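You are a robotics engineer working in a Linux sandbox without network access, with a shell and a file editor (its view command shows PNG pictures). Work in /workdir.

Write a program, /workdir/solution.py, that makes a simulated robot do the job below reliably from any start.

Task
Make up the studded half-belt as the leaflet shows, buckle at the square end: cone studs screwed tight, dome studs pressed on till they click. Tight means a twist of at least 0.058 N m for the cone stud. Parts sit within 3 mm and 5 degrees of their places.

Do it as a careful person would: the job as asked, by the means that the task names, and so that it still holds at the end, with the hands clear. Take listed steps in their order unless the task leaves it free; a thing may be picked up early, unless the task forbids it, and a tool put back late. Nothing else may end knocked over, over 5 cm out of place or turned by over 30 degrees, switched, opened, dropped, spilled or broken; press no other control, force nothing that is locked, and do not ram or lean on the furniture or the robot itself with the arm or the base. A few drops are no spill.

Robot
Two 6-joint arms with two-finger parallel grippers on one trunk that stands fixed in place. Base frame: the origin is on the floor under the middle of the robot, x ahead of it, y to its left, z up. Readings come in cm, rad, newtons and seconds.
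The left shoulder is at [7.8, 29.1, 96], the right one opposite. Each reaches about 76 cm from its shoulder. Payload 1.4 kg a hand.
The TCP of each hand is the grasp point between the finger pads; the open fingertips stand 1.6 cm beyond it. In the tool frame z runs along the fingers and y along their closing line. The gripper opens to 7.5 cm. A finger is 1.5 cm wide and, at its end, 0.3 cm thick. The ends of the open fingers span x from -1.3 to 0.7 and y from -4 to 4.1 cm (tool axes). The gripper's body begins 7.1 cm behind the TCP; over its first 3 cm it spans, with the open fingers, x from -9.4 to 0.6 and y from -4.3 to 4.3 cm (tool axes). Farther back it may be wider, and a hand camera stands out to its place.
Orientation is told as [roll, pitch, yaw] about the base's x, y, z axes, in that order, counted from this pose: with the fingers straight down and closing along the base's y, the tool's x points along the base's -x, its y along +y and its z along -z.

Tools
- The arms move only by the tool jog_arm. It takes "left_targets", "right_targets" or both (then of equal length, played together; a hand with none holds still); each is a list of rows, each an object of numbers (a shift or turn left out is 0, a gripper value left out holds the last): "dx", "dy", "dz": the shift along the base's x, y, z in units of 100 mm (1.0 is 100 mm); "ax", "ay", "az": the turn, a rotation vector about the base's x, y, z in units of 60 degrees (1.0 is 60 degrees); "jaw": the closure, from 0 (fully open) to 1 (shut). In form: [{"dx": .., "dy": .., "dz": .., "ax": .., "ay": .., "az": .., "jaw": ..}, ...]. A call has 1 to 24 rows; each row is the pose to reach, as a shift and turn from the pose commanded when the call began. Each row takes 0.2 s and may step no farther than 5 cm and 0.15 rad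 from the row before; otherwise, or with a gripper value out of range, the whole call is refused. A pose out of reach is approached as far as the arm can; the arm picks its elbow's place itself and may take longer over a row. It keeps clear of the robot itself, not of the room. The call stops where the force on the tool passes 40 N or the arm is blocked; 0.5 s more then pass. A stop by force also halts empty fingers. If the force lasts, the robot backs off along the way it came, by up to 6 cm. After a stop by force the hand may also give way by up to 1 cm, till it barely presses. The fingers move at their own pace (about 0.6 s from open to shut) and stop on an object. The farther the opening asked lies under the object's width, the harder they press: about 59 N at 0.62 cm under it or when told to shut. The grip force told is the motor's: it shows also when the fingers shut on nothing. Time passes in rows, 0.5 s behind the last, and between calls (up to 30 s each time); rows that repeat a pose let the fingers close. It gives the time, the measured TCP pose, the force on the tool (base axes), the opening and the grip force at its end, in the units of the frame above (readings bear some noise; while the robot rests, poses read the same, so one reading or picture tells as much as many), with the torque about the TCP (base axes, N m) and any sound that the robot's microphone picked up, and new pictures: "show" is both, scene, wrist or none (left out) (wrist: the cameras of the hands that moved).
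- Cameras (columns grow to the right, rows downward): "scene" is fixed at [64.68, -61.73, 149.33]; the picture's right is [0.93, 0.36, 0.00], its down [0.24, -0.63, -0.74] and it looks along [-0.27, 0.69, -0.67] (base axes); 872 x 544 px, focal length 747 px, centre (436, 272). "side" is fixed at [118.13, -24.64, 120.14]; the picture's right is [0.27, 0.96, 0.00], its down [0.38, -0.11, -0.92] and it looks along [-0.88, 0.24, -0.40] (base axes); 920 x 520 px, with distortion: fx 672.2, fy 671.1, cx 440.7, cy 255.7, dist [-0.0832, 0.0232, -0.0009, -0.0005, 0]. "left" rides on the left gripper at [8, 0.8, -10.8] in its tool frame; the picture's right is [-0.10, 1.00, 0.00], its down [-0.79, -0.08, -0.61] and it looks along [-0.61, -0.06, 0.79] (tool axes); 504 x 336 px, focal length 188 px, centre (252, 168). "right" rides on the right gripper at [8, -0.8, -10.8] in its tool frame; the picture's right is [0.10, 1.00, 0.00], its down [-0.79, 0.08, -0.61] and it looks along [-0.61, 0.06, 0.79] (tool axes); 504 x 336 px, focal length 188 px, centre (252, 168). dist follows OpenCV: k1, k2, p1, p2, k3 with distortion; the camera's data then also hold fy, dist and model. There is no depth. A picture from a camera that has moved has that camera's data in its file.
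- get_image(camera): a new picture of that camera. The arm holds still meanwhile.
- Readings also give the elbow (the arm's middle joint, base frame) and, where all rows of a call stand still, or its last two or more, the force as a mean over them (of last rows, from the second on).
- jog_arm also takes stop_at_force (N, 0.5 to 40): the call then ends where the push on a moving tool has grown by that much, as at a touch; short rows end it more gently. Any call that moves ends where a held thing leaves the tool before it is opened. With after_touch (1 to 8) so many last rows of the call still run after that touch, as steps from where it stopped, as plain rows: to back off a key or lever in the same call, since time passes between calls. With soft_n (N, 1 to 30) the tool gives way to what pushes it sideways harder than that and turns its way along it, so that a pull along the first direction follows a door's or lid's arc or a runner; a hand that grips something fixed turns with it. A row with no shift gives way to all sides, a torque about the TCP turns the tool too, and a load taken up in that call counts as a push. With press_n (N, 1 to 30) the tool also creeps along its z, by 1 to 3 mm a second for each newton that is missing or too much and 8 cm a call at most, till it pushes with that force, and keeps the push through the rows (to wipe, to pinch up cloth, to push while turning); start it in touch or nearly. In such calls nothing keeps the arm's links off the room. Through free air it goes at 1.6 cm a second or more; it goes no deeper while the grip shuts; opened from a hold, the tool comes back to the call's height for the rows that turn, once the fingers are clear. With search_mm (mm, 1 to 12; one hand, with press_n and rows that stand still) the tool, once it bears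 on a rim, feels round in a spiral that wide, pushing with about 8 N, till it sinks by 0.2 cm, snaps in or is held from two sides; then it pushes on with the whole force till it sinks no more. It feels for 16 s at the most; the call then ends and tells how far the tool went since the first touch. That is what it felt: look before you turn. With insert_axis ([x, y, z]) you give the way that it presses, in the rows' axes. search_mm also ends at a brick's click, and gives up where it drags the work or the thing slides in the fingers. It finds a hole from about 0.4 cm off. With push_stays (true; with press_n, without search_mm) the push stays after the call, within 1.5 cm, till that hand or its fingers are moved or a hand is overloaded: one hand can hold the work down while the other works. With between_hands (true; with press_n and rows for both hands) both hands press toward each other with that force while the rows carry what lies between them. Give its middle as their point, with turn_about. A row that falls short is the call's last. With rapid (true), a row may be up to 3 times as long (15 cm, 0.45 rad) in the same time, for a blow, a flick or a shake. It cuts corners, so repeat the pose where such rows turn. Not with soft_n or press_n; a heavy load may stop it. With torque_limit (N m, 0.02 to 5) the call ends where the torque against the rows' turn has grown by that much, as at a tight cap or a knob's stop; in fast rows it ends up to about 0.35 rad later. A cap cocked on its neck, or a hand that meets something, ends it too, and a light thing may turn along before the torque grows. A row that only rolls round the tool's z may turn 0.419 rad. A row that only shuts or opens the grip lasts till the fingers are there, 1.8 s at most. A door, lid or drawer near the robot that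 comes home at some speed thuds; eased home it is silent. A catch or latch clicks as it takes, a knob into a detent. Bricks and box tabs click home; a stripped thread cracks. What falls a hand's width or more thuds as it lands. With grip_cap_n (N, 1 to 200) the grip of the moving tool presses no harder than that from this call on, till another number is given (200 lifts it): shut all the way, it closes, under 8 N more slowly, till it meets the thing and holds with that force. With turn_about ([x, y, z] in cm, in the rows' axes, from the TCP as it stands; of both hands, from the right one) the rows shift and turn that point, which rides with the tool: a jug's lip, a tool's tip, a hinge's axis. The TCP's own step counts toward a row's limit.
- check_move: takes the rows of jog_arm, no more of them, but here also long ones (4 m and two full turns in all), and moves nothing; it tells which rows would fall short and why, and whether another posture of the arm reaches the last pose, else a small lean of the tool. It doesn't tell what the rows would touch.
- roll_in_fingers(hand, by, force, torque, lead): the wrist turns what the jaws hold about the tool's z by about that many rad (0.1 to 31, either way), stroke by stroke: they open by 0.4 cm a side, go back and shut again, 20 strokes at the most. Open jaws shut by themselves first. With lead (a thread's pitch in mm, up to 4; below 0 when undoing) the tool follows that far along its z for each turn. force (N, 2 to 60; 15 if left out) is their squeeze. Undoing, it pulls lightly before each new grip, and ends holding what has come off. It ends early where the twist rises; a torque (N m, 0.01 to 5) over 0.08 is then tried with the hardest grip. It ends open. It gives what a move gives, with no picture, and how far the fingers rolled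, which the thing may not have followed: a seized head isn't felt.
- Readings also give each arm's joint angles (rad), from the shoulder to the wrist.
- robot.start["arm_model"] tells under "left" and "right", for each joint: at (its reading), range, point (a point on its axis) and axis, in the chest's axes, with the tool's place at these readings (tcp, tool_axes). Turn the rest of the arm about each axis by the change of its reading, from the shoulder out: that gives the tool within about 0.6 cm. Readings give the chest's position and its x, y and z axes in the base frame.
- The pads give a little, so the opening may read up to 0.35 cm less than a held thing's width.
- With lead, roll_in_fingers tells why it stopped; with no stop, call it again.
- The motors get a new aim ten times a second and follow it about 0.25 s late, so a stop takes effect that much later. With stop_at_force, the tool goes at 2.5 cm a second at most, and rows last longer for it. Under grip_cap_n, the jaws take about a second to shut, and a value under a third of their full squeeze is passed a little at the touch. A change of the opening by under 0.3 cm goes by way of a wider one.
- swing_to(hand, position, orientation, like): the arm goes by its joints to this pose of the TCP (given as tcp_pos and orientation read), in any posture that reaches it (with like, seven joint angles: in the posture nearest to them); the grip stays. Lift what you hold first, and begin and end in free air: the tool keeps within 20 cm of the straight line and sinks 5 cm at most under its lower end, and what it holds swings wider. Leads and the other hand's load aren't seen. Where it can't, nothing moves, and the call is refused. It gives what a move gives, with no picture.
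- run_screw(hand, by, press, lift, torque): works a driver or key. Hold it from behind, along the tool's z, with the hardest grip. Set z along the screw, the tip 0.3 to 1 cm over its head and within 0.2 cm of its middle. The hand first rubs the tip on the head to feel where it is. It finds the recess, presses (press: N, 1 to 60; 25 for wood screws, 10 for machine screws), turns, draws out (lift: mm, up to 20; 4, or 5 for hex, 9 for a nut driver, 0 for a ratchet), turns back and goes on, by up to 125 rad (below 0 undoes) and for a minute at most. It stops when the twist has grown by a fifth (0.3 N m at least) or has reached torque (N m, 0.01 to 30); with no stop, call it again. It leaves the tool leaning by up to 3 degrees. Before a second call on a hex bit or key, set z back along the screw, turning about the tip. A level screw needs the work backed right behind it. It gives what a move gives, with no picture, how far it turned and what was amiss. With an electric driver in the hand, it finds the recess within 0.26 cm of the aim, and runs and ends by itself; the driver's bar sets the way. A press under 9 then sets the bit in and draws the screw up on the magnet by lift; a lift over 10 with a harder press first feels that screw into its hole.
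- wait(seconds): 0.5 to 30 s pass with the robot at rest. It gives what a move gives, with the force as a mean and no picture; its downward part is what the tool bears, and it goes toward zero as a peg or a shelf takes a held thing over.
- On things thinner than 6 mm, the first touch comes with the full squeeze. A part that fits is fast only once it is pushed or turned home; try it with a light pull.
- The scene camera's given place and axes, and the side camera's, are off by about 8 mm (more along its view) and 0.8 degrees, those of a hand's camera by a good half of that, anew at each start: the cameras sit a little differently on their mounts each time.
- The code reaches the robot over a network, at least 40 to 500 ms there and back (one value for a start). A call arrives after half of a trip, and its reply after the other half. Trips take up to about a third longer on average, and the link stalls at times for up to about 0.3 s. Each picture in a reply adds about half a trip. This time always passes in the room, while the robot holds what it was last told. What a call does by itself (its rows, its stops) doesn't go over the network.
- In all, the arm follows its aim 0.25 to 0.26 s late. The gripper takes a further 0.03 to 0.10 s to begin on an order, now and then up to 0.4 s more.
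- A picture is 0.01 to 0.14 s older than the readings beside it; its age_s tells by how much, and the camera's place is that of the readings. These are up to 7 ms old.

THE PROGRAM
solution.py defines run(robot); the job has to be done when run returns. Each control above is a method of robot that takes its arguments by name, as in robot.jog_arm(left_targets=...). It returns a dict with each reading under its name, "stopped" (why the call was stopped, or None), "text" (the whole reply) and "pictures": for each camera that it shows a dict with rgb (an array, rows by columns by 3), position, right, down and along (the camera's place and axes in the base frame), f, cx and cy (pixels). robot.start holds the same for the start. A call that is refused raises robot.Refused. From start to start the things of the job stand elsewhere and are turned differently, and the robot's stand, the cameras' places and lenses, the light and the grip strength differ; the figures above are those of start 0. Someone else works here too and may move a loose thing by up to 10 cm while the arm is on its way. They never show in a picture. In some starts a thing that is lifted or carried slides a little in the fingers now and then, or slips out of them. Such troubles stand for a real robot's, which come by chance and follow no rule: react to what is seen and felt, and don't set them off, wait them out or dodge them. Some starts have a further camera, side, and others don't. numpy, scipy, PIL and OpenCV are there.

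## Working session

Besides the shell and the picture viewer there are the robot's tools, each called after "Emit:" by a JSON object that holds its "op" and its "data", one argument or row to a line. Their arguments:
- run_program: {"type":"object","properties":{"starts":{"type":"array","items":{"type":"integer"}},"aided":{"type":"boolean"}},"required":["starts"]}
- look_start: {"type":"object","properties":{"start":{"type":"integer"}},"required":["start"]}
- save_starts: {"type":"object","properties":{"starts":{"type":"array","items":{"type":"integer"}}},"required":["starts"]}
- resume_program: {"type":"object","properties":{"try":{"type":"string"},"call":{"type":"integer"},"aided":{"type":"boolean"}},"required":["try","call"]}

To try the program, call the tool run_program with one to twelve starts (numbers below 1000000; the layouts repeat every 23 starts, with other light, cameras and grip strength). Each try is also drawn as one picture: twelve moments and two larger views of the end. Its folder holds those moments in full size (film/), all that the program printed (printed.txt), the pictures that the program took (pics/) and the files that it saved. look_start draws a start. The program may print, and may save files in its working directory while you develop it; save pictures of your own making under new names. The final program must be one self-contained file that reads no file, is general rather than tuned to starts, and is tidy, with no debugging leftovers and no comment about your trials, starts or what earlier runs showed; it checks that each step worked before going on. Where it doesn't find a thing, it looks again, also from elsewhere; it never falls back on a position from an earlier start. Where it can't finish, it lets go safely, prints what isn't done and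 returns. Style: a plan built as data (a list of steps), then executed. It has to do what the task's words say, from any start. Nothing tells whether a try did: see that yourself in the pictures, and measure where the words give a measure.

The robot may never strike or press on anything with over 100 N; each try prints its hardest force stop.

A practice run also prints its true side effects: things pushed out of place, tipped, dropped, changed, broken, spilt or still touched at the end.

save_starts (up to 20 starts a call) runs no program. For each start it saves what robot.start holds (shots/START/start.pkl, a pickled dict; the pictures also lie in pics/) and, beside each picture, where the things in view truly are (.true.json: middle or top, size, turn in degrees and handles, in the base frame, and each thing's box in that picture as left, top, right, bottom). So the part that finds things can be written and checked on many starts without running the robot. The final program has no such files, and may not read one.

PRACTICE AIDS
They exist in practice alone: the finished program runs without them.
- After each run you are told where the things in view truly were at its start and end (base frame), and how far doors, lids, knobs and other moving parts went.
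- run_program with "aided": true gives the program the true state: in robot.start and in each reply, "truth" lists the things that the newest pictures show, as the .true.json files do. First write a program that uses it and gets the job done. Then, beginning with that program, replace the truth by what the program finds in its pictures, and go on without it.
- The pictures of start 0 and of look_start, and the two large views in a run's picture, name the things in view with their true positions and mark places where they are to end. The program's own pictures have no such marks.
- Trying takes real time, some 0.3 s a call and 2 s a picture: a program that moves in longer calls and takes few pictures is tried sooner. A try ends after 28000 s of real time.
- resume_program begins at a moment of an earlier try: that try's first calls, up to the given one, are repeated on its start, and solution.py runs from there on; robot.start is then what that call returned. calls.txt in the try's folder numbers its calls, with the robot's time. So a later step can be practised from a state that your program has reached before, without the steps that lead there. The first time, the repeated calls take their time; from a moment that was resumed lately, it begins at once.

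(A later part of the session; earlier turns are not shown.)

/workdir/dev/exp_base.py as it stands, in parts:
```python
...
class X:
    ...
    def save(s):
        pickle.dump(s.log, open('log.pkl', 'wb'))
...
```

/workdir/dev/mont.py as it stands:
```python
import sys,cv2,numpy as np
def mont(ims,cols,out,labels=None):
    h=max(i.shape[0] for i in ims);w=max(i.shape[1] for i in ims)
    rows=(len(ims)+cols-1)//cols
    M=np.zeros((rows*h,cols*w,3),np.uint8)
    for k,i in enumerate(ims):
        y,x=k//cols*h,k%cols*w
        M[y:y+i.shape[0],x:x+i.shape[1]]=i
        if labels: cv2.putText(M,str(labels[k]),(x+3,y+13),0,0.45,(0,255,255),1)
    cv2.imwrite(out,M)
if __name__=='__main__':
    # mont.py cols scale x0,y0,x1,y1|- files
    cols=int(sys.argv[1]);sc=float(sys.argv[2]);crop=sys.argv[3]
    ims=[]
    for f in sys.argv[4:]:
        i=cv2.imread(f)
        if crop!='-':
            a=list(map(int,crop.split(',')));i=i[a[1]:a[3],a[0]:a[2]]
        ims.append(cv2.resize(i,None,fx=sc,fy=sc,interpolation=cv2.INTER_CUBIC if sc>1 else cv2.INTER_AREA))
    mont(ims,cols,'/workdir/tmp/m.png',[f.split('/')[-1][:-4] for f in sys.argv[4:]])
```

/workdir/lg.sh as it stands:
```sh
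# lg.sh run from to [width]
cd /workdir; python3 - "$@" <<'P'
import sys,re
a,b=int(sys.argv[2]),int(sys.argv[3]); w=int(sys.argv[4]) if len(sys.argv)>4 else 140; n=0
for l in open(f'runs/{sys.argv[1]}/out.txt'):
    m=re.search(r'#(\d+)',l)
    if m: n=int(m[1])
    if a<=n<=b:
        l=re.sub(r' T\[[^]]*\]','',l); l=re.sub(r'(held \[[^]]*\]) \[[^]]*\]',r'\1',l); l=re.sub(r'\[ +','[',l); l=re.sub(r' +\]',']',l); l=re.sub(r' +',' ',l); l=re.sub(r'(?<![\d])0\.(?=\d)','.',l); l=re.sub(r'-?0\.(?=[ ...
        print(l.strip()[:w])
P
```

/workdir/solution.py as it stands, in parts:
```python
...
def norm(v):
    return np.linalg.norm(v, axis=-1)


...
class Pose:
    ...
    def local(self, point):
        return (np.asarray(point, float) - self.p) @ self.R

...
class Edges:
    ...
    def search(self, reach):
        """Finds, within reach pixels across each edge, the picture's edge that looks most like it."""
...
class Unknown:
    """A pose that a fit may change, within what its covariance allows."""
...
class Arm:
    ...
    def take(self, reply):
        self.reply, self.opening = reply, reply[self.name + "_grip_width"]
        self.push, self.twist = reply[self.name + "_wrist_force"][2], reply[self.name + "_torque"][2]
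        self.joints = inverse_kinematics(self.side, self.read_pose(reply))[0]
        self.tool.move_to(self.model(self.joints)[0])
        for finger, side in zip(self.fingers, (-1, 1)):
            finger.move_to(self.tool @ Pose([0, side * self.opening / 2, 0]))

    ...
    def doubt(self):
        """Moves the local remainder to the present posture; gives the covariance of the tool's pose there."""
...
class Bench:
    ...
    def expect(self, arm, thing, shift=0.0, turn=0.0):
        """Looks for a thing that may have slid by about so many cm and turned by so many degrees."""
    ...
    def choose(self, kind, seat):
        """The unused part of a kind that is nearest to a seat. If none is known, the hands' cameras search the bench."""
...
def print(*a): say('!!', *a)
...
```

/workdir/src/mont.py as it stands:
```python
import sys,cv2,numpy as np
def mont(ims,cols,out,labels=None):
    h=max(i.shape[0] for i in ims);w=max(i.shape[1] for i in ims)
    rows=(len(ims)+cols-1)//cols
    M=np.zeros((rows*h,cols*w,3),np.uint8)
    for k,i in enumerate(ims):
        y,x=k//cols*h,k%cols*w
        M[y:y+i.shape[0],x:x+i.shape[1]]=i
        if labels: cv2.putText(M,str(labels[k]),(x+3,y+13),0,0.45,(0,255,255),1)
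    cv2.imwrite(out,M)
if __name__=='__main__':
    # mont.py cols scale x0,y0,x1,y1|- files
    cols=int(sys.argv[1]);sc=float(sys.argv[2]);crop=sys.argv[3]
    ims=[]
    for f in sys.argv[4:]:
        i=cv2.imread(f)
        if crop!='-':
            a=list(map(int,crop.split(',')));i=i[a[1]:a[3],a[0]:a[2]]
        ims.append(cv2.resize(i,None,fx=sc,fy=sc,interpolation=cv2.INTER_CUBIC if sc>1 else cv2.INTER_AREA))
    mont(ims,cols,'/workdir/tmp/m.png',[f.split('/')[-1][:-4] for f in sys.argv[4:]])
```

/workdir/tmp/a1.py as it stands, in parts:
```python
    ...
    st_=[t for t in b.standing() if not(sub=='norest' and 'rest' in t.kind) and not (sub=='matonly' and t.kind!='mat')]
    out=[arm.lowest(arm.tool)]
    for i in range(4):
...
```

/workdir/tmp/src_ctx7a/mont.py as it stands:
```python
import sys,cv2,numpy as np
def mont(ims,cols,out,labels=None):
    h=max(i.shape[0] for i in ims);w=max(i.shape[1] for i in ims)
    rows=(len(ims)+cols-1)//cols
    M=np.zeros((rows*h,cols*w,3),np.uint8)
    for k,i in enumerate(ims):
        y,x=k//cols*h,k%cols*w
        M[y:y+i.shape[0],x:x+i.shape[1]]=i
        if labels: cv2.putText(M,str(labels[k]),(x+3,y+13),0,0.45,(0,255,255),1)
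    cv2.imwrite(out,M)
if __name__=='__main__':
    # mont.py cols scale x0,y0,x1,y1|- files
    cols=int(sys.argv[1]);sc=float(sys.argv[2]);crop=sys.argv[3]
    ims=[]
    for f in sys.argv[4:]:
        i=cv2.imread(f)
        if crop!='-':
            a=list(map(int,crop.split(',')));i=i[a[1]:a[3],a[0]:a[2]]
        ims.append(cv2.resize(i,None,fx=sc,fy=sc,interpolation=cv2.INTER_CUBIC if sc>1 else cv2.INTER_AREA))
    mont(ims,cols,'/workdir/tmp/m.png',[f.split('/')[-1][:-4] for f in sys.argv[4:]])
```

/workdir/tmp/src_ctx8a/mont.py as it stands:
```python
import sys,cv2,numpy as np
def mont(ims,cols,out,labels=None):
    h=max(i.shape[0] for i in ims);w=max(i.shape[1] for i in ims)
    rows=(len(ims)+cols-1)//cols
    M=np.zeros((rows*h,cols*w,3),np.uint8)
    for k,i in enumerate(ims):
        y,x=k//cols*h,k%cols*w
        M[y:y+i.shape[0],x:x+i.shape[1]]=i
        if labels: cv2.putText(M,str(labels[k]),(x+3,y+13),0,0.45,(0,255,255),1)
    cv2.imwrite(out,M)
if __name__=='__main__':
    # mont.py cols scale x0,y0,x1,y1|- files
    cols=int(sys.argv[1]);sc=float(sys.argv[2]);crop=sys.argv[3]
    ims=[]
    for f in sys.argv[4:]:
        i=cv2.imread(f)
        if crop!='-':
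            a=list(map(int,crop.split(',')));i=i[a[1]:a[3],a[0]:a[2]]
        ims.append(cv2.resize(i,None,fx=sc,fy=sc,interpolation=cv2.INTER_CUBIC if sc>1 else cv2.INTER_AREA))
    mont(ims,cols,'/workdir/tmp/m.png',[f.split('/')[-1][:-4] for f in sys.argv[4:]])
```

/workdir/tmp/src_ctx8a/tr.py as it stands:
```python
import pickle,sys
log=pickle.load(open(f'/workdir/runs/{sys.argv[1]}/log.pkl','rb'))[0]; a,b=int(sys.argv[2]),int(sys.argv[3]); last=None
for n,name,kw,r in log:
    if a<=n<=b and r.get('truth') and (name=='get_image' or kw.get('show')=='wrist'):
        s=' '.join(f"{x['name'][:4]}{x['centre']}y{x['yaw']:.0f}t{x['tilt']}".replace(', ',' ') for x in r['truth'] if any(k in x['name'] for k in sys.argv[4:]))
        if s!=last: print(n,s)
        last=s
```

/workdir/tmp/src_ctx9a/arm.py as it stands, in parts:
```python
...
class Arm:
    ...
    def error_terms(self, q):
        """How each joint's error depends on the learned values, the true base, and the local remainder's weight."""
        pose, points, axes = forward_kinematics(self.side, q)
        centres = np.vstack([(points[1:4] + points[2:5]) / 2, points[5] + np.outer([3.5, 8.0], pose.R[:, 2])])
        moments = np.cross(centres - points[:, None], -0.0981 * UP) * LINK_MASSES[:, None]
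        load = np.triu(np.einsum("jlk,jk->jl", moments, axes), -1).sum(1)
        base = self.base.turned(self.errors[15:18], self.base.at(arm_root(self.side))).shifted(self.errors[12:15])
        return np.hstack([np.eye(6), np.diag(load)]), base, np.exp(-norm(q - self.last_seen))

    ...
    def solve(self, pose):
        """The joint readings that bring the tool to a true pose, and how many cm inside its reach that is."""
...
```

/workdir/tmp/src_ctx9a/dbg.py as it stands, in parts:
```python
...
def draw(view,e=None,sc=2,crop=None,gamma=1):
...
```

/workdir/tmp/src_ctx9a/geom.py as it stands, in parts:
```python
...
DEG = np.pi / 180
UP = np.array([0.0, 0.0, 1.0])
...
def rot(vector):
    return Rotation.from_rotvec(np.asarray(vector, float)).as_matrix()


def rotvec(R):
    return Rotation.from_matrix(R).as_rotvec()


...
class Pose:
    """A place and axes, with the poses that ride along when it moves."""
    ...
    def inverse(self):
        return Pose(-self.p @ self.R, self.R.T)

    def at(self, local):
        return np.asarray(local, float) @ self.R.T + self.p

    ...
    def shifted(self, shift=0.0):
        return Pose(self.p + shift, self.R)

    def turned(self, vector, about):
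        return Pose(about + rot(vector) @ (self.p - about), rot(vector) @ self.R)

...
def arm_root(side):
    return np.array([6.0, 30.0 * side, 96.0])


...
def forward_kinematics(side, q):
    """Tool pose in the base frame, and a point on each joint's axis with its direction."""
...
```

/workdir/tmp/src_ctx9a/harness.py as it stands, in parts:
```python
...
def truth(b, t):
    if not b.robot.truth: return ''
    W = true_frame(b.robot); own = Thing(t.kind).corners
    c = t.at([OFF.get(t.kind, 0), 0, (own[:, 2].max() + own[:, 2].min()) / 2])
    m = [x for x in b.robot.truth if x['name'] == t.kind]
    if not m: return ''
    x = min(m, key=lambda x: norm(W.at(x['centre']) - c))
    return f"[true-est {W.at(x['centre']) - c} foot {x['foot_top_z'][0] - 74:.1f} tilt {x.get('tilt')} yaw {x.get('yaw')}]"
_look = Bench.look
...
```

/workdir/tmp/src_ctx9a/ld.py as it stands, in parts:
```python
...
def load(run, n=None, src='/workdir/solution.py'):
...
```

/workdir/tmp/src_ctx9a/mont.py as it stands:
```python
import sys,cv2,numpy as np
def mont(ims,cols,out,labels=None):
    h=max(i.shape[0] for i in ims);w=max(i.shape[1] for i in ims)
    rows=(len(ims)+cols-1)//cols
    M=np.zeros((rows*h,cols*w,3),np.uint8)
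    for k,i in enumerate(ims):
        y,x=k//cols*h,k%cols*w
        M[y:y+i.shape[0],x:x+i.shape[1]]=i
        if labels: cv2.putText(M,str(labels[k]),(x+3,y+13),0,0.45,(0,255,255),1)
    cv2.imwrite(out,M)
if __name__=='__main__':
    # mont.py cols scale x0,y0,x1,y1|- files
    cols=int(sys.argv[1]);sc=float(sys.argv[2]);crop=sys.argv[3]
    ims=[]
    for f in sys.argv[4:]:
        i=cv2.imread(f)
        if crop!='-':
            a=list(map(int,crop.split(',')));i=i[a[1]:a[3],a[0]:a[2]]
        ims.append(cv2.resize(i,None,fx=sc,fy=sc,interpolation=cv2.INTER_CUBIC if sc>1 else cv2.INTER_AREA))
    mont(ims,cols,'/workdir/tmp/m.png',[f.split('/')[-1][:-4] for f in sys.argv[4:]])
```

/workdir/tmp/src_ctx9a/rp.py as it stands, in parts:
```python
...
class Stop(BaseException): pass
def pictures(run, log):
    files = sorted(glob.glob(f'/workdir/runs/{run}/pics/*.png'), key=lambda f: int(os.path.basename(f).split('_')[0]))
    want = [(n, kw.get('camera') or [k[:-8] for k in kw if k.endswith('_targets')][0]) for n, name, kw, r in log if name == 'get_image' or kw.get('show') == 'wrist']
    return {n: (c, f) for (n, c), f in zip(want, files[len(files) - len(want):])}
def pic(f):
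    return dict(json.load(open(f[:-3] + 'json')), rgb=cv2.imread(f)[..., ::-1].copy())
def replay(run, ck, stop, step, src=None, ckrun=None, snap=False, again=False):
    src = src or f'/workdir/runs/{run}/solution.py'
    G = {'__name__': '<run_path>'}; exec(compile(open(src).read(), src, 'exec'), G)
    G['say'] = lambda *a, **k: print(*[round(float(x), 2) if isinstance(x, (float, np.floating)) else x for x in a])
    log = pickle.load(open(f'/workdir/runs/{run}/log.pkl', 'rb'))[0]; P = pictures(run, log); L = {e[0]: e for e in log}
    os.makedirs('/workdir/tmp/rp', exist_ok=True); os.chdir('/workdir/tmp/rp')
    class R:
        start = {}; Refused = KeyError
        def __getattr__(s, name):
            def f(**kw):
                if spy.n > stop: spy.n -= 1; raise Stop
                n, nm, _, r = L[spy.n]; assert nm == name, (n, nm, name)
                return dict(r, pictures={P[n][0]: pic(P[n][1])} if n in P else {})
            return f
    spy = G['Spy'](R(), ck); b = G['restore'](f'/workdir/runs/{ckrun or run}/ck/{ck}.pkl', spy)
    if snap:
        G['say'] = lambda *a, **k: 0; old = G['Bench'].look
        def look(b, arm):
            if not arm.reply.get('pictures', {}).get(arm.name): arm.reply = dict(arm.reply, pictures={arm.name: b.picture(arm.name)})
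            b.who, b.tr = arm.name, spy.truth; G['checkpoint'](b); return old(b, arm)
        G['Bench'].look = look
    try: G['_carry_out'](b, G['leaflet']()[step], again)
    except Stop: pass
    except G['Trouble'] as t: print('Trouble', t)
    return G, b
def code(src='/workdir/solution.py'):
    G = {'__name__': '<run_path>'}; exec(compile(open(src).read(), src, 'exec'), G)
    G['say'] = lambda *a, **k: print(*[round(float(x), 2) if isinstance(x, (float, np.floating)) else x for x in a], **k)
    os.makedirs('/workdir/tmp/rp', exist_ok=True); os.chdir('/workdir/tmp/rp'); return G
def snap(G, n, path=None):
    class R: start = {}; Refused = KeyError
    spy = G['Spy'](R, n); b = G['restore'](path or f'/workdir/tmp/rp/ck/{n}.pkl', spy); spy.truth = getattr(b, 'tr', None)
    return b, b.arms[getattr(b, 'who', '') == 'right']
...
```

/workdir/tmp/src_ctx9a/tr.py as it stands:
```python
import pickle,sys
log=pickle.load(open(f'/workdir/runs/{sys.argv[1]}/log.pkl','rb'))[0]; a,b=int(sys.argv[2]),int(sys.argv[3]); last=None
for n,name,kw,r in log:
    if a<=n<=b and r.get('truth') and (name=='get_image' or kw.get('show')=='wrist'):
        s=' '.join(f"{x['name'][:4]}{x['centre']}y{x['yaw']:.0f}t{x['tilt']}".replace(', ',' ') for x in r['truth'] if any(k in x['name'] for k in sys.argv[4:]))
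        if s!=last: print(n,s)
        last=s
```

View /workdir/tmp/m.png

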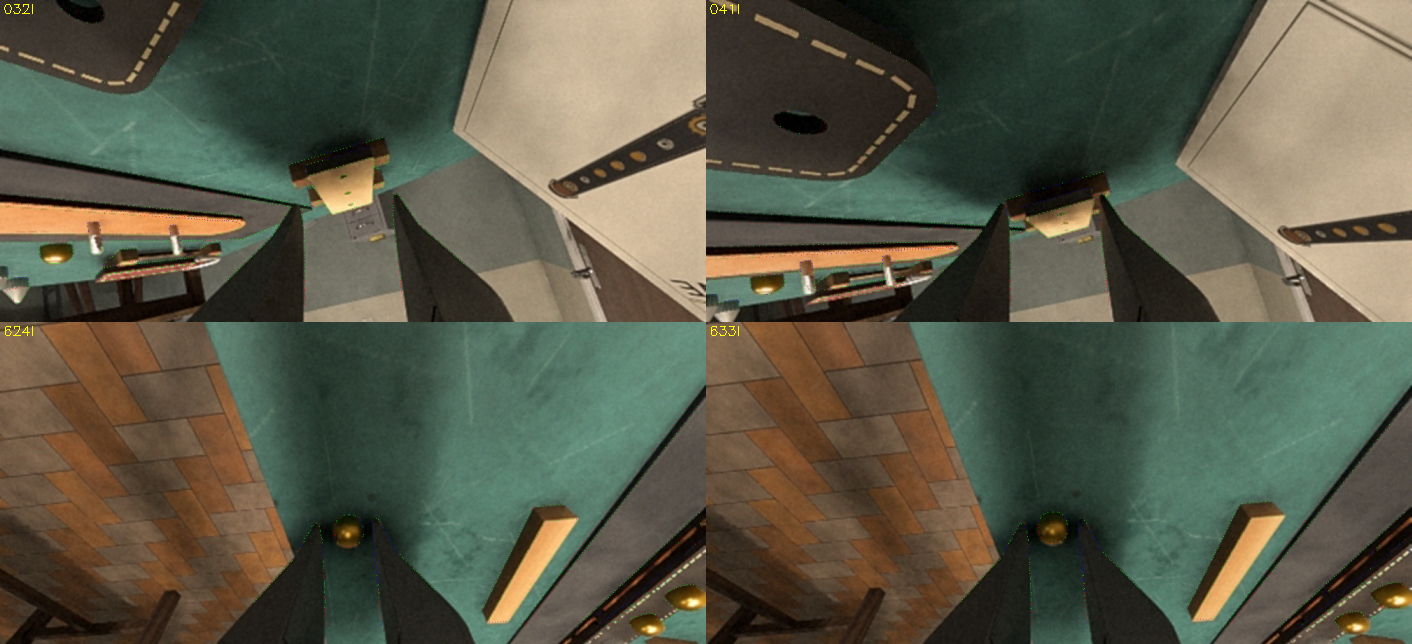

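```bash
cd /workdir/src; export OPENBLAS_NUM_THREADS=1; sed -i 's/arm.lowest(arm.tool)/arm.lowest(arm.tool,arm.fingers)/g; s/^G,b=replay.*/G=code("\/workdir\/runs\/051_start240\/solution.py")/' ../tmp/a1.py; python /workdir/tmp/a1.py 2>&1 | tail -8 | cut -c1-260
```

```text
622 norest [2.77 2.97 3.05 3.09 3.12] [0.09 0.05 0.11] [('mat', 184, 0.82), ('backin', 161, 0.92), ('face s', 244, 0.65), ('dome s', 34, 1.0), ('dome s', 31, 0.9), ('dome s', 26, 0.92), ('cone s', 22, 0.5)]
622 matonly [2.77 2.85 2.89 2.93 2.97] [0.24 0.19 0.2 ] [('mat', 185, 0.8)]
622 restfree [2.77 3.03 3.23 3.31 3.35] [0.19 0.06 0.1 ] [('mat', 185, 0.92), ('backin', 162, 0.93), ('filler', 22, 1.0), ('face s', 242, 0.67), ('washer', 137, 0.97), ('dome s', 35, 1.0), ('dome s', 26, 0.92), ('dome s', 29, 1.0), ('cone s', 23, 0.61)]
[('washer rest', array([ 0.01, -8.31]), np.float64(179.9), array([0.04, 0.02, 0.  ]))] [('washer rest', array([-0.03, -8.3 ]), -45.0)]
624 all [0.23 0.47 0.57 0.62 0.64] [0.07 0.05 0.08] [('mat', 152, 0.88), ('backin', 103, 0.94), ('face s', 129, 0.65), ('washer', 143, 0.95), ('dome s', 28, 1.0), ('dome s', 33, 0.55), ('dome s', 19, 1.0)]
624 norest [0.23 0.39 0.44 0.47 0.48] [0.11 0.06 0.1 ] [('mat', 152, 0.84), ('backin', 103, 0.93), ('face s', 128, 0.66), ('dome s', 30, 1.0), ('dome s', 35, 0.66), ('dome s', 18, 1.0)]
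624 matonly [0.23 0.25 0.26 0.28 0.3 ] [0.23 0.19 0.18] [('mat', 152, 0.72)]
624 restfree [0.23 0.51 0.64 0.72 0.76] [0.19 0.07 0.09] [('mat', 153, 0.93), ('backin', 103, 0.93), ('face s', 123, 0.54), ('washer', 142, 0.96), ('dome s', 28, 1.0), ('dome s', 32, 0.66), ('dome s', 19, 1.0)]
```

```bash
cd /workdir/src; export OPENBLAS_NUM_THREADS=1; nproc; cat > /workdir/src/t13.py <<'E'
"""in-hand error of studs under variants of look"""
import sys,re; sys.path.insert(0,'/workdir/src')
from rp import *
from multiprocessing import Pool
VAR=eval(open('/workdir/tmp/variants.py').read())
def one(run):
    log,looks=pickle.load(open(f'/workdir/runs/{run}/log.pkl','rb')); P=pictures(run,log); L={e[0]:e for e in log}; K={l[0]:l for l in looks}
    txt=open(f'/workdir/runs/{run}/out.txt').read(); out=[]; Gs=[]
    for v in [()]+VAR:
        s=open(f'/workdir/runs/{run}/solution.py').read()
        for a,b in zip(v[::2],v[1::2]): assert a in s,a; s=s.replace(a,b)
        G={'__name__':'<run_path>'}; exec(s,G); G['say']=lambda *a,**k:0; G['Bench'].look=G['_look']; Gs.append(G)
    for part in txt.split('\n== ')[1:]:
        m=re.match(r'(cone stud|dome stud) (\S+) #(\d+) t=\d.*\n  take Grip (\w+).* pitch (-?\d+).*\n((?:  look#.*\n)+)   got #(\d+).*\n((?:  look#.*\n)+)    sunk',part)
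        s=re.search(r'seat .*true-est \[(.*?)\]',part)
        if not m or not s: continue
        ns=[int(x) for x in re.findall(r'look#(\d+)',m[6])]; H=re.findall(r'look#(\d+).*true-est \[(.*?)\]',m[8])[:-1]
        if not all(n in P for n in ns): continue
        err=np.mean([np.array(h[1].split(),float) for h in H],0)-np.array(s[1].split(),float)*[1,1,0]; R=K[int(H[-1][0])][7]; res=[]
        for G in Gs:
            b,_=snap(G,int(m[3]),f'/workdir/runs/{run}/ck/{m[3]}.pkl'); arm=b.arms[m[4]=='right']
            th=b.choose(m[1],G['Pose']([float(m[2]),0,1.8]))
            for i,n in enumerate(ns):
                k=max(j for j in L if j<=n and L[j][1]=='jog_arm'); arm.take(dict(L[k][3],pictures={arm.name:pic(P[n][1])}))
                b.expect(arm,th,*((0.1,1) if i else (0.3,2)))
            res.append(arm.tool.local(th.p)*[1,0,1])
        fw=-R[:,0]*[1,1,0]; fw/=np.linalg.norm(fw)
        out.append([int(m[5]),m[4]=='left']+[x for r in res for e in[err-R@(r-res[0])] for x in(e@fw,e[2])])
    return out
r=np.array(sum(Pool(8).map(one,[os.path.basename(d) for a in sys.argv[1:] for d in sorted(glob.glob(f'/workdir/runs/{a}_start*'))]),[])); np.save('/workdir/tmp/t13.npy',r)
np.set_printoptions(precision=3,suppress=True,linewidth=200)
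for name,s in(('low',r[:,0]<=18),('mid',(r[:,0]>18)&(r[:,0]<=30)),('high',r[:,0]>30)):
    print(name,s.sum(),'fw mean',r[s,2::2].mean(0),'sd',r[s,2::2].std(0),'z mean',r[s,3::2].mean(0),'sd',r[s,3::2].std(0))
E
cat > ../tmp/variants.py <<'E'
[("Unknown(arm.tool, 2 * arm.doubt())",f"Unknown(arm.tool, {k} * arm.doubt())") for k in (0.4,0.1,0.03)]
E
time python t13.py 051 043
```

```text
2
low 51 fw mean [-0.114 -0.092 -0.068 -0.052] sd [0.588 0.558 0.545 0.547] z mean [0.094 0.07  0.044 0.027] sd [0.075 0.059 0.06  0.064]
mid 33 fw mean [-0.022 -0.014  0.005  0.021] sd [0.078 0.078 0.079 0.077] z mean [0.07  0.064 0.052 0.041] sd [0.052 0.049 0.047 0.047]
high 16 fw mean [-0.005  0.003  0.027  0.056] sd [0.072 0.068 0.071 0.073] z mean [0.062 0.058 0.048 0.036] sd [0.03  0.033 0.038 0.036]
real	2m31.650s
user	4m53.114s
sys	0m2.666s
```

```bash
cd /workdir/src; cat > ../tmp/a4.py <<'E'
import numpy as np
np.set_printoptions(precision=3,suppress=True,linewidth=200)
r=np.load('/workdir/tmp/t13.npy'); r=r[np.abs(r[:,2])<1]
for name,s in(('low',r[:,0]<=18),('lowL',(r[:,0]<=18)&(r[:,1]==1)),('mid',(r[:,0]>18)&(r[:,0]<=30)),('high',r[:,0]>30)):
    print(name,s.sum(),'fw mean',r[s,2::2].mean(0),'sd',r[s,2::2].std(0),'z mean',r[s,3::2].mean(0),'max',np.abs(r[s,3::2]).max(0))
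E
python ../tmp/a4.py
```

```text
low 50 fw mean [-0.032 -0.013  0.009  0.025] sd [0.073 0.066 0.063 0.065] z mean [0.09  0.071 0.046 0.03 ] max [0.245 0.198 0.162 0.164]
lowL 42 fw mean [-0.038 -0.019  0.004  0.022] sd [0.075 0.069 0.065 0.068] z mean [0.097 0.077 0.05  0.032] max [0.245 0.198 0.162 0.164]
mid 33 fw mean [-0.022 -0.014  0.005  0.021] sd [0.078 0.078 0.079 0.077] z mean [0.07  0.064 0.052 0.041] max [0.218 0.217 0.214 0.206]
high 16 fw mean [-0.005  0.003  0.027  0.056] sd [0.072 0.068 0.071 0.073] z mean [0.062 0.058 0.048 0.036] max [0.135 0.134 0.126 0.084]
```

```bash
cd /workdir/src; export OPENBLAS_NUM_THREADS=1; python tr.py 051_start240 31 60 filler | cut -c1-100; sh ../lg.sh 051_start240 42 62 140; cat > /workdir/tmp/a1.py <<'E'
import sys; sys.path.insert(0,'/workdir/src')
from rp import *
G=code("/workdir/runs/051_start240/solution.py")
for d in sorted(glob.glob('/workdir/runs/051_start*')):
    n=min(int(os.path.basename(f)[:-4]) for f in glob.glob(d+'/ck/*'))
    b,_=snap(G,n,f'{d}/ck/{n}.pkl'); print(d[-3:],len(b.things),[k for k,c in G['KIT'].items() if sum(t.kind==k for t in b.things)!=c],end='; ')
E
python ../tmp/a1.py
```

```text
31 fill[65.5 1.8 75.5]y-68t0
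41 fill[65.5 1.8 75.5]y-66t0
59 fill[32.0 28.6 77.4]y-2t35
== filler strip .0 #45 t=None real=118
#47 r [-.05 .22 -.24] .7 M.91
#48 r [.11 .01 -.05] .4 M.81
examined [np.float64(.86)] [16.59 11.06 1.19] .11 [[-.08 .02 .01] foot 1.2 tilt 0 yaw -66.0]
take Scoop right cost 10.9 pitch -0 roll 54 at [-.4 -1.19 .89] from [16.59 11.06 1.18] to [-26. 6. 0] spare 4.1 6.6
#50 r [.13 .01 -.18] .2 M.86
#52 r [0 0 .04] .1 M.86
got #58 F[1.5 0 -2.8] w.57 g23.4
#59 r [.19 -.04 -.12] .2 M.87 held [.5 .11 -.26] m=.72 [[.07 .49 -.35] foot 2.1 tilt 35 yaw -2.0]
231 20 []; 232 20 []; 234 20 []; 236 20 []; 239 20 []; 240 20 []; 241 20 []; 242 20 []; 245 20 []; 250 20 []; 251 20 []; 252 20 []; 
```

```bash
cd /workdir/src; export OPENBLAS_NUM_THREADS=1; cat > /workdir/tmp/a1.py <<'E'
import sys; sys.path.insert(0,'/workdir/src')
from rp import *
G,b=replay('051_start240',31,41,1,snap=True)
globals().update({k:v for k,v in G.items() if not k.startswith('__') and k not in('print','show','pictures')})
for n in (32,36,38,41):
    b,arm=snap(G,n); v=_look(b,arm); f=[t for t in b.things if t.kind=='filler strip'][0]
    print(n,'tool',arm.tool.p,'cam',arm.camera.p,'filler',f.p,round(f.yaw/DEG,1),truth(b,f)[:32],[(t.kind[:8],t.shown,round(float(t.match),1)) for t in b.things if t.shown>15])
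cv2.imwrite('/workdir/tmp/m.png',draw(v,2)[:460,:800])
E
python ../tmp/a1.py; sh ../lg.sh 051_start240 0 31 70 | grep " l \["
```

```text
Trouble the fingers did not get to the filler strip
32 tool [11.24 12.73  5.05] cam [-0.01 17.96  7.14] filler [16.58 11.07  1.17] -22.6 [true-est [-0.07  0.01  0.03] fo [('mat', 226, 1.0), ('backing ', 289, 0.8), ('ring tab', 149, 1.0), ('tab rest', 41, 0.8), ('filler s', 104, 0.9), ('filler r', 83, 0.9), ('face str', 54, 0.9), ('dome stu', 29, 1.0), ('cone stu', 31, 0.8)]
36 tool [11.85 12.52  2.52] cam [ 0.64 17.92  4.43] filler [16.54 11.05  1.17] -22.5 [true-est [-0.02  0.03  0.03] fo [('mat', 190, 0.8), ('backing ', 289, 0.7), ('ring tab', 99, 0.9), ('tab rest', 30, 0.9), ('filler s', 87, 0.7), ('filler r', 57, 0.8), ('face str', 77, 0.8), ('dome stu', 25, 0.8)]
38 tool [11.73 12.61  2.51] cam [ 0.51 17.96  4.51] filler [16.52 11.05  1.17] -22.5 [true-est [-0.    0.03  0.03] fo [('mat', 196, 0.8), ('backing ', 289, 0.7), ('ring tab', 97, 0.9), ('tab rest', 30, 0.9), ('filler s', 87, 0.7), ('filler r', 59, 0.9), ('face str', 80, 0.9), ('dome stu', 25, 0.9)]
41 tool [11.39 12.52  2.68] cam [ 0.16 17.84  4.68] filler [16.56 11.05  1.17] -21.9 [true-est [-0.04  0.02  0.03] fo [('mat', 195, 0.8), ('backing ', 293, 0.8), ('ring tab', 104, 0.9), ('tab rest', 31, 0.9), ('filler s', 87, 0.8), ('filler r', 63, 0.7), ('face str', 89, 0.9), ('dome stu', 24, 0.8)]
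#11 l [1.38 -1.37 -1.52] 6.2 M.92
#11 l [-.12 -.08 -.2] .2 M.91
#11 l [-.13 -.01 .09] .3 M.91
#12 l [-.34 .05 .23] .5 M.91
#16 l [-.02 .07 .03] .1 M.90
#19 l [-.02 .01 .01] .2 M.89 held [-.05 -.01 -.06] m=.88 [[-.21 0 .02]
#21 l [.03 -.06 -.01] .1 M.88 held [0 0 0] m=.90 [[-.15 -.01 .02] foot
#29 l [-.01 -.02 .01] .1 M.86 held [0 0 0] m=.88 [[-.21 .02 -.03] foot
#31 l [.01 -.02 -.07] .0 M.87
```

View /workdir/tmp/m.png

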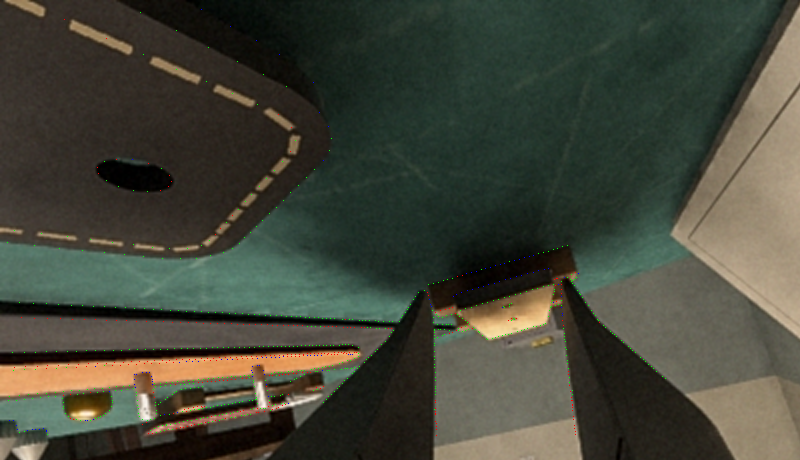

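```bash
cd /workdir/src; python - <<'E'
import pickle
log=pickle.load(open('/workdir/runs/051_start240/log.pkl','rb'))[0]
for n,nm,kw,r in log:
    if 32<=n<=42 and nm=='jog_arm': print(n,r['left_tcp_pos'],r['left_orientation'],r['left_joint angles'],r['chest position'],r['chest axes'][0],r['left_wrist_force'],r['left_torque'])
E
python mont.py 3 0.42 - ../runs/051_start240/v/{036l,038l,041l}.jpg
```

```text
32 [63.84, 6.68, 77.52] [0.164, -0.725, -1.309] [0.304, 1.255, 0.0, 0.768, 0.534, 1.087, -0.796] [0.01, -0.0, 96.0] [1.0, 0.0, 0.0] [-10.1, 2.4, 1.0] [0.02, 0.0, -0.01]
33 [64.41, 6.11, 74.94] [0.157, -0.731, -1.316] [0.307, 1.361, 0.0, 0.658, 0.539, 1.077, -0.796] [0.01, -0.0, 96.0] [1.0, 0.0, 0.0] [-3.4, 2.1, 2.2] [0.04, 0.01, -0.02]
34 [64.4, 5.91, 75.18] [0.157, -0.738, -1.316] [0.309, 1.356, 0.0, 0.661, 0.538, 1.072, -0.794] [0.01, -0.0, 96.0] [1.0, 0.0, 0.0] [-1.4, 0.3, 0.9] [0.01, 0.02, -0.01]
35 [64.5, 6.08, 75.03] [0.159, -0.738, -1.316] [0.305, 1.36, 0.0, 0.66, 0.532, 1.072, -0.794] [0.01, -0.0, 96.0] [1.0, 0.0, 0.0] [-1.8, 0.9, 1.3] [0.04, 0.04, -0.03]
37 [64.76, 6.14, 75.06] [0.157, -0.731, -1.311] [0.305, 1.393, 0.0, 0.59, 0.576, 1.079, -0.794] [0.01, -0.0, 96.0] [1.0, 0.0, 0.0] [2.8, -1.1, 1.3] [0.05, 0.07, 0.0]
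39 [65.14, 5.92, 74.91] [0.164, -0.735, -1.314] [0.307, 1.428, 0.0, 0.525, 0.597, 1.079, -0.792] [0.01, -0.0, 96.0] [1.0, 0.0, 0.0] [-6.4, 1.7, 0.9] [-0.03, 0.01, -0.04]
40 [65.09, 6.04, 75.23] [0.155, -0.731, -1.307] [0.305, 1.428, 0.0, 0.508, 0.621, 1.079, -0.792] [0.01, -0.0, 96.0] [1.0, 0.0, 0.0] [2.2, -0.4, 0.6] [-0.02, 0.03, -0.04]
42 [65.07, 6.08, 75.19] [0.154, -0.729, -1.305] [0.305, 1.429, 0.0, 0.508, 0.623, 1.079, -0.792] [0.01, -0.0, 96.0] [1.0, 0.0, 0.0] [3.1, -2.1, 0.1] [-0.01, 0.03, -0.03]
```

View /workdir/tmp/m.png

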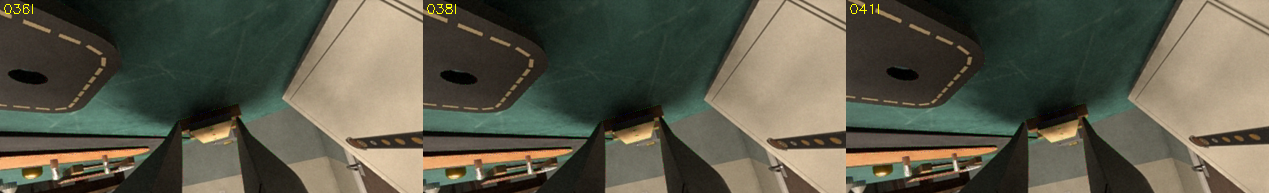

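```bash
cd /workdir/src; export OPENBLAS_NUM_THREADS=1; cat > ../tmp/a5.py <<'E'
import sys,glob; sys.path.insert(0,'/workdir/src')
from geom import *
import pickle
np.set_printoptions(precision=2,suppress=True,linewidth=200)
for d in sorted(glob.glob('/workdir/runs/051_start*')+glob.glob('/workdir/runs/043_start*')):
    log,looks=pickle.load(open(d+'/log.pkl','rb')); L={e[0]:e for e in log}
    for l in looks[6:]:
        s=1 if l[1]=='left' else -1; base=Pose(l[9],l[10]); u=(l[6]-base.at(arm_root(s)))*[1,1,0]; u/=norm(u); e=l[6]-l[4]
        if abs(e@u)>0.33:
            k=max(j for j in L if j<=l[0] and L[j][1]=='jog_arm'); r=L[k][3]
            pose,pts,ax=forward_kinematics(s,l[2]); T=Pose(l[6],l[7])@pose.inverse()
            print(d[-12:],l[0],l[1][0],'q',l[2],'rad %.2f z %.2f rot %.1f'%(e@u,e[2],norm(rotvec(l[7]@l[5].T))/DEG),'wrist',T.at(pts[3]).round(0),'Frad %.0f'%(base.R@np.array(r[l[1]+'_wrist_force'])@u))
E
python ../tmp/a5.py
```

```text
043_start150 88 l q [ 0.59  1.28  0.5   0.93  1.31 -0.98] rad -0.63 z -0.05 rot 0.2 wrist [-4. -2. 30.] Frad 4
043_start150 89 l q [ 0.64  1.01  1.02  0.68  1.33 -0.94] rad 0.36 z 0.14 rot 0.3 wrist [-4. -5. 30.] Frad -9
043_start204 57 r q [0.16 0.67 1.84 0.08 1.89 0.69] rad -0.43 z -0.01 rot 0.2 wrist [  8. -24.  27.] Frad -2
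/043_start28 96 r q [ 0.2   1.18  0.79  0.82  1.51 -1.59] rad -0.36 z -0.11 rot 0.2 wrist [16.  6. 28.] Frad 3
/043_start47 33 l q [ 0.48  1.29  0.69  0.2   1.49 -0.4 ] rad -0.82 z 0.30 rot 0.6 wrist [-10.   6.  25.] Frad -10
/043_start59 80 r q [0.23 0.71 1.72 0.24 1.94 0.92] rad -0.48 z 0.05 rot 0.1 wrist [  7. -21.  28.] Frad -2
s/043_start6 104 l q [ 0.4   1.23  0.58  1.07  1.47 -0.42] rad -0.33 z -0.14 rot 0.0 wrist [-2.  4. 31.] Frad 8
051_start231 31 l q [ 0.48  1.29  0.7   0.19  1.47 -0.4 ] rad -0.79 z 0.25 rot 0.4 wrist [-10.   6.  24.] Frad -11
051_start231 43 l q [ 0.35  1.16  1.13 -0.21  1.38  1.29] rad 0.49 z 0.23 rot 0.3 wrist [-15.  11.  21.] Frad -3
051_start240 12 l q [ 0.86  0.42  2.12  0.68  1.56 -0.05] rad -0.35 z 0.23 rot 0.5 wrist [-15. -15.  30.] Frad -1
051_start240 32 l q [ 0.3   1.25  0.77  0.53  1.09 -0.79] rad -0.73 z -0.09 rot 0.4 wrist [-2. 11. 25.] Frad -10
051_start240 36 l q [ 0.31  1.36  0.66  0.54  1.07 -0.79] rad -0.35 z -0.04 rot 0.2 wrist [-2. 11. 23.] Frad -2
051_start240 41 l q [ 0.31  1.43  0.5   0.62  1.08 -0.79] rad -0.71 z 0.00 rot 0.0 wrist [-2. 11. 23.] Frad 2
051_start240 233 r q [ 0.44  1.23  0.68  1.05  1.   -1.4 ] rad -0.51 z -0.31 rot 0.9 wrist [16. -4. 28.] Frad -9
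051_start242 86 l q [ 0.58  1.28  0.51  0.92  1.3  -1.  ] rad -0.67 z -0.11 rot 0.1 wrist [-4. -1. 30.] Frad 9
051_start242 87 l q [ 0.64  0.99  1.04  0.65  1.33 -0.93] rad 0.39 z 0.12 rot 0.3 wrist [-4. -6. 31.] Frad -3
051_start251 84 l q [ 0.39  1.29  0.5   0.93  1.39 -0.35] rad -0.47 z -0.07 rot 0.0 wrist [-9.  4. 30.] Frad -7
051_start252 12 l q [ 0.4   0.34  2.23  0.48  1.52 -0.29] rad -0.33 z 0.35 rot 0.4 wrist [-20. -11.  30.] Frad 1
051_start252 30 l q [ 0.26  1.26  0.77  0.37  1.37 -0.51] rad -0.39 z 0.13 rot 0.3 wrist [-2.  4. 25.] Frad -3
051_start252 86 l q [ 0.26  1.28  0.48  1.23  1.43 -0.58] rad -0.39 z 0.32 rot 1.0 wrist [-2.  4. 32.] Frad -1
051_start252 87 l q [ 0.34  1.13  0.81  1.09  1.45 -0.5 ] rad -0.75 z -0.96 rot 2.2 wrist [-1. -1. 30.] Frad -7
051_start252 91 l q [ 0.35  1.22  0.65  1.14  1.47 -0.49] rad 0.57 z 0.57 rot 1.2 wrist [-0. -1. 30.] Frad -3
051_start252 213 l q [0.54 1.3  0.73 0.54 2.07 0.51] rad -0.34 z -0.43 rot 0.7 wrist [  3. -10.  24.] Frad -6
```

```bash
cd /workdir/src; export OPENBLAS_NUM_THREADS=1; cat > ../tmp/a6.py <<'E'
import sys,glob; sys.path.insert(0,'/workdir/src')
from rp import *
from geom import *
np.set_printoptions(precision=2,suppress=True,linewidth=200)
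G=code('/workdir/runs/051_start240/solution.py'); D={}
for d in sorted(glob.glob('/workdir/runs/051_start*')+glob.glob('/workdir/runs/043_start*')):
    log,looks=pickle.load(open(d+'/log.pkl','rb')); L={e[0]:e for e in log}
    n=min(int(os.path.basename(f)[:-4]) for f in glob.glob(d+'/ck/*')); snap(G,n,f'{d}/ck/{n}.pkl'); W=G['Spy'].W; W=Pose(W.p,W.R).inverse()
    for l in looks:
        k=max(j for j in L if j<=l[0] and L[j][1]=='jog_arm'); r=L[k][3]
        T=W@Pose(l[6],l[7]); B=W@Pose(l[4],l[5]); b0=W@Pose(l[9],l[10])
        D.setdefault((os.path.basename(d),l[1]),[]).append((l[0],l[2],T.p,T.R,r[l[1]+'_wrist_force'][2],B.p,B.R,b0.p,b0.R))
pickle.dump(D,open('/workdir/tmp/armdata.pkl','wb'))
for key in(('051_start240','left'),('051_start240','right')):
    s=1 if key[1]=='left' else -1; last=[]; print(key)
    for n,q,p,R,f,*_ in sorted(D[key],key=lambda x:-x[1][2]):
        if any(norm(q-o)<(0.45 if q[2]>.75 else .1) for o in last) or f>4: continue
        last.append(q); P=forward_kinematics(s,q)[0]; A=rot(-q[0]*s*UP); w=rotvec(R@P.R.T)/DEG
        print(q,'pos',((p-P.p)@A).round(1),'rot plane',(w@A).round(1),'tool',(w@P.R).round(1))
E
python ../tmp/a6.py
```

```text
('051_start240', 'left')
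[0.06 0.35 2.28 0.44 1.59 0.02] pos [ 0.1 -0.2  0.4] rot plane [-0.3 -5.9  1.1] tool [ 0.4 -5.9 -1.2]
[ 0.86  0.5   2.14  0.57  1.57 -0.05] pos [ 1.1 -1.8 -0.2] rot plane [ 0.1 -5.8  1.4] tool [-0.3 -5.8 -1.4]
[ 0.45  0.65  1.81  0.61  1.55 -0.09] pos [ 0.3 -1.1  0.3] rot plane [ 0.  -6.3  1.2] tool [-0.7 -6.3 -1.1]
[0.43 0.66 1.77 0.64 1.74 0.71] pos [ 0.4 -0.9  0.4] rot plane [-0.2 -6.4  1.3] tool [ 4.1 -4.5 -2.4]
[0.43 0.69 1.71 0.8  1.81 1.34] pos [ 0.4 -0.9  0.3] rot plane [-0.2 -6.4  1.1] tool [ 5.9 -1.2 -2.6]
[ 0.51  0.52  1.59  0.96  1.32 -0.63] pos [ 0.4 -1.1  0.3] rot plane [ 0.1 -6.1  1.2] tool [-3.8 -4.9  0.3]
[ 0.48  0.77  1.56  0.89  1.56 -0.33] pos [ 0.4 -1.2 -0.2] rot plane [-0.  -6.1  1.3] tool [-1.9 -5.8 -1.2]
[0.91 0.77 1.54 0.76 1.58 0.1 ] pos [ 1.  -1.8  0.2] rot plane [-0.4 -6.   1. ] tool [ 0.9 -6.  -1. ]
[ 0.55  0.46  1.5   1.05  1.57 -0.01] pos [ 0.5 -1.3  0.3] rot plane [-0.2 -6.1  1.3] tool [-0.  -6.1 -1.3]
[ 0.94  0.85  1.47  0.83  1.52 -0.64] pos [ 1.2 -1.7 -0. ] rot plane [-0.1 -5.7  1.5] tool [-3.4 -4.7 -1.2]
[ 0.53  0.92  1.36  0.23  1.4  -0.2 ] pos [-0.1 -0.9  1.5] rot plane [-0.2 -5.8  1. ] tool [-1.6 -5.7  0.1]
[0.55 0.69 1.34 1.22 1.71 0.62] pos [ 0.6 -1.3 -0.2] rot plane [-0.1 -6.4  1.2] tool [ 3.7 -4.9 -2.1]
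[ 0.53  1.05  1.11  0.91  1.52 -0.28] pos [ 0.3 -1.1  0.2] rot plane [ 0.1 -5.9  1.1] tool [-1.8 -5.7 -0.8]
[0.91 1.09 1.03 0.94 1.59 0.1 ] pos [ 1.  -1.6  0. ] rot plane [-0.2 -5.9  1.2] tool [ 0.7 -5.8 -1.3]
[0.78 1.19 0.95 0.37 1.68 0.12] pos [ 0.2 -1.3  1.2] rot plane [-0.1 -5.7  0.9] tool [ 0.2 -5.6 -1.4]
[ 0.3   1.25  0.77  0.53  1.09 -0.79] pos [-0.9 -0.2  1.5] rot plane [-0.  -5.6  1. ] tool [-4.2 -3.3  1.9]
[ 0.31  1.36  0.66  0.54  1.07 -0.79] pos [-1.2 -0.3  1.5] rot plane [-0.2 -5.6  0.9] tool [-4.1 -3.5  1.9]
[ 0.31  1.43  0.5   0.62  1.08 -0.79] pos [-2.2 -0.3  1.5] rot plane [-0.1 -5.5  0.9] tool [-4.  -3.4  1.9]
('051_start240', 'right')
[ 0.52  0.51  2.15  0.04  1.58 -0.06] pos [-0.6 -1.1 -0.6] rot plane [ 1.7  3.7 -1.9] tool [-0.9  3.7  2.4]
[0.83 0.58 1.8  0.7  1.57 0.39] pos [-0.9 -1.5 -0.2] rot plane [ 0.8  3.8 -2.5] tool [0.9 3.8 2.5]
[ 0.93  0.59  1.76  0.73  1.58 -0.37] pos [-1.2 -1.4 -0.2] rot plane [ 0.9  3.9 -2.6] tool [-2.1  3.4  2.6]
[0.79 0.52 1.58 0.91 1.88 0.63] pos [-0.8 -1.2 -0.4] rot plane [ 0.8  3.2 -2.4] tool [1.9 3.4 1.4]
[ 0.61  0.83  1.57  0.01  1.58 -0.04] pos [-0.6 -1.4 -1.2] rot plane [ 1.8  3.9 -1.4] tool [-0.6  3.9  2.2]
[0.72 0.44 1.54 0.95 1.57 0.  ] pos [-0.8 -1.1 -0.4] rot plane [ 1.2  3.8 -2.3] tool [-0.7  3.8  2.5]
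[ 0.48  1.03  1.48 -0.38  1.64  1.57] pos [ 0.  -1.6 -1.8] rot plane [ 1.8  4.  -0.6] tool [4.1 0.4 1.6]
[0.72 0.85 1.44 0.75 1.9  1.46] pos [-0.7 -1.4 -0.5] rot plane [ 0.8  3.5 -2.4] tool [4.1 1.1 1.2]
[ 0.7   0.68  1.33  1.15  1.38 -0.62] pos [-0.7 -1.2 -0. ] rot plane [ 0.7  3.9 -2.8] tool [-2.5  2.2  3.4]
[ 1.01  1.1   1.32 -0.24  1.13  1.22] pos [-0.8 -2.2 -1.9] rot plane [ 1.4  5.5 -0.8] tool [4.  1.6 3.8]
[ 0.51  0.94  1.31  0.33  1.1  -0.76] pos [-0.6 -1.2 -0.9] rot plane [ 1.6  5.1 -1.2] tool [-3.1  2.1  3.9]
[0.71 0.92 1.24 0.44 2.07 0.7 ] pos [-0.6 -1.3 -1.3] rot plane [ 1.4  3.4 -1.3] tool [2.1 3.3 0. ]
[0.57 0.93 1.19 0.47 1.77 0.29] pos [-0.6 -1.1 -1.1] rot plane [ 1.6  3.7 -1.6] tool [0.7 4.1 1.4]
[ 0.4   1.04  1.15  0.08  1.2  -0.37] pos [-0.3 -1.3 -1.4] rot plane [ 2.   4.6 -0.9] tool [-1.9  3.1  3.6]
[0.64 1.06 1.1  0.13 2.01 0.37] pos [-0.3 -1.5 -1.6] rot plane [ 1.7  3.3 -0.5] tool [ 0.7  3.7 -0. ]
[ 0.53  0.98  1.01  0.77  1.44 -0.44] pos [-0.7 -1.3 -0.6] rot plane [ 1.5  4.1 -2.1] tool [-2.2  3.1  3. ]
[0.65 1.02 0.94 0.8  1.74 0.44] pos [-0.7 -1.3 -0.8] rot plane [ 1.4  3.9 -2.1] tool [1.3 4.  1.7]
[ 0.56  1.14  0.87  0.75  1.59 -0.01] pos [-0.8 -1.3 -0.7] rot plane [ 1.4  3.9 -2.2] tool [-0.5  3.9  2.5]
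[ 0.48  1.24  0.7   1.02  0.93 -1.41] pos [-0.9 -1.3 -0.6] rot plane [ 1.2  5.5 -1.9] tool [-3.2 -0.3  5. ]
```

```bash
cd /workdir/src; export OPENBLAS_NUM_THREADS=1; cat > ../tmp/a7.py <<'E'
import sys,pickle; sys.path.insert(0,'/workdir/src')
from geom import *
from scipy.optimize import least_squares
np.set_printoptions(precision=2,suppress=True,linewidth=200)
D=pickle.load(open('/workdir/tmp/armdata.pkl','rb')); M=np.array([1.5, 1.0, 0.47, 0.4, 0.6])
def prep(key):
    s=1 if key[1]=='left' else -1; out=[]
    for n,q,p,R,f,*_ in D[key]:
        if any(norm(q-o[0])<(0.2 if q[2]>.8 else .05) for o in out) or f>4: continue
        pose,points,axes=forward_kinematics(s,q)
        c=np.vstack([(points[1:4]+points[2:5])/2,points[5]+np.outer([3.5,8.0],pose.R[:,2])])
        load=np.triu(np.einsum("jlk,jk->jl",np.cross(c-points[:,None],-0.0981*UP)*M[:,None],axes),-1).sum(1)
        J=np.hstack([np.cross(axes,pose.p-points)/100,axes]).T
        out.append((q,Pose(p,R),load,J))
    return s,out
SP=np.repeat([0.04,0.04,0.003,0.02,2.5,0.004,.3],3)
def fit(s,data,lam):
    def res(x):
        e=x*SP; r=[]
        for q,T,load,J in data:
            dq=e[:6]+load*e[6:12]
            if lam is not None: dq=dq+J.T@np.linalg.solve(J@J.T+lam**2*np.eye(6),np.r_[e[12:15]/100,0,0,0])
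            P=forward_kinematics(s,q+dq)[0].turned(e[15:18],arm_root(s)).shifted(e[12:15] if lam is None else e[18:21])
            r.append((T-P)/np.repeat([.12,.005],3))
        return np.r_[np.ravel(r),x]
    o=least_squares(res,np.zeros(21),loss='soft_l1',max_nfev=12); r=o.fun[:-21].reshape(-1,6)[:,:3]*.12
    near=np.array([d[0][2]<.8 for d in data])
    return f"{np.sqrt((norm(r[~near])**2).mean()):.2f}/{np.sqrt((norm(r[near])**2).mean()):.2f}",o.x*SP
for key in[('051_start240','left'),('051_start240','right'),('051_start231','left'),('051_start242','left'),('051_start251','left'),('051_start252','left'),('043_start150','left'),('043_start6','left')]:
    s,data=prep(key); F=[fit(s,data,lam) for lam in(None,0,0.01,0.02)]
    print(key,len(data),*[f[0] for f in F],'shift',F[2][1][12:15],'rest',F[2][1][18:21],'off',(F[2][1][:6]/DEG).round(1))
E
time python ../tmp/a7.py
```

```text
('051_start240', 'left') 33 0.11/0.98 0.07/0.12 0.08/0.07 0.08/0.31 shift [-2.45 -0.22  0.52] rest [-0.07 -0.1   0.04] off [-0.6  0.1 -0.  -6.5 -0.2  0.6]
('051_start240', 'right') 25 0.13/0.41 0.13/0.20 0.13/0.20 0.13/0.19 shift [ 1.76 -0.24 -0.22] rest [-0.18 -0.04 -0.02] off [-0.6 -0.2  0.8  3.3 -1.5  2. ]
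('051_start231', 'left') 24 0.17/0.85 0.07/0.05 0.07/0.04 0.07/0.04 shift [ 2.85 -0.41 -0.18] rest [-0.    0.05 -0.01] off [-0.2  0.1  0.4  6.4  0.9  0. ]
('051_start242', 'left') 19 0.11/0.49 0.09/0.13 0.09/0.14 0.09/0.16 shift [ 1.39 -0.36  0.14] rest [ 0.01  0.11 -0.01] off [ 0.5 -0.4  0.6  2.7  2.5  0.9]
('051_start251', 'left') 27 0.09/0.21 0.08/0.05 0.08/0.05 0.08/0.19 shift [-1.44  0.14  0.39] rest [-0.01 -0.05  0.02] off [-0.6 -0.2  0.5 -4.2 -1.3 -0. ]
('051_start252', 'left') 46 0.24/0.29 0.23/0.43 0.23/0.32 0.21/0.26 shift [-1.62  0.5   0.12] rest [-0.08  0.03 -0.01] off [ 0.5 -0.9 -0.1 -3.8  0.8  4. ]
('043_start150', 'left') 14 0.13/0.52 0.10/0.23 0.09/0.24 0.09/0.25 shift [ 1.52 -0.23 -0.06] rest [-0.16  0.12 -0.03] off [ 0.5 -1.1  0.8  2.4  2.4  0.8]
('043_start6', 'left') 37 0.08/0.20 0.08/0.08 0.08/0.08 0.08/0.08 shift [ 0.98 -0.04  0.07] rest [ 0.02 -0.02 -0.02] off [-0.2  0.6 -0.   2.1  0.5  2.2]
real	0m40.018s
user	0m39.909s
sys	0m0.068s
```

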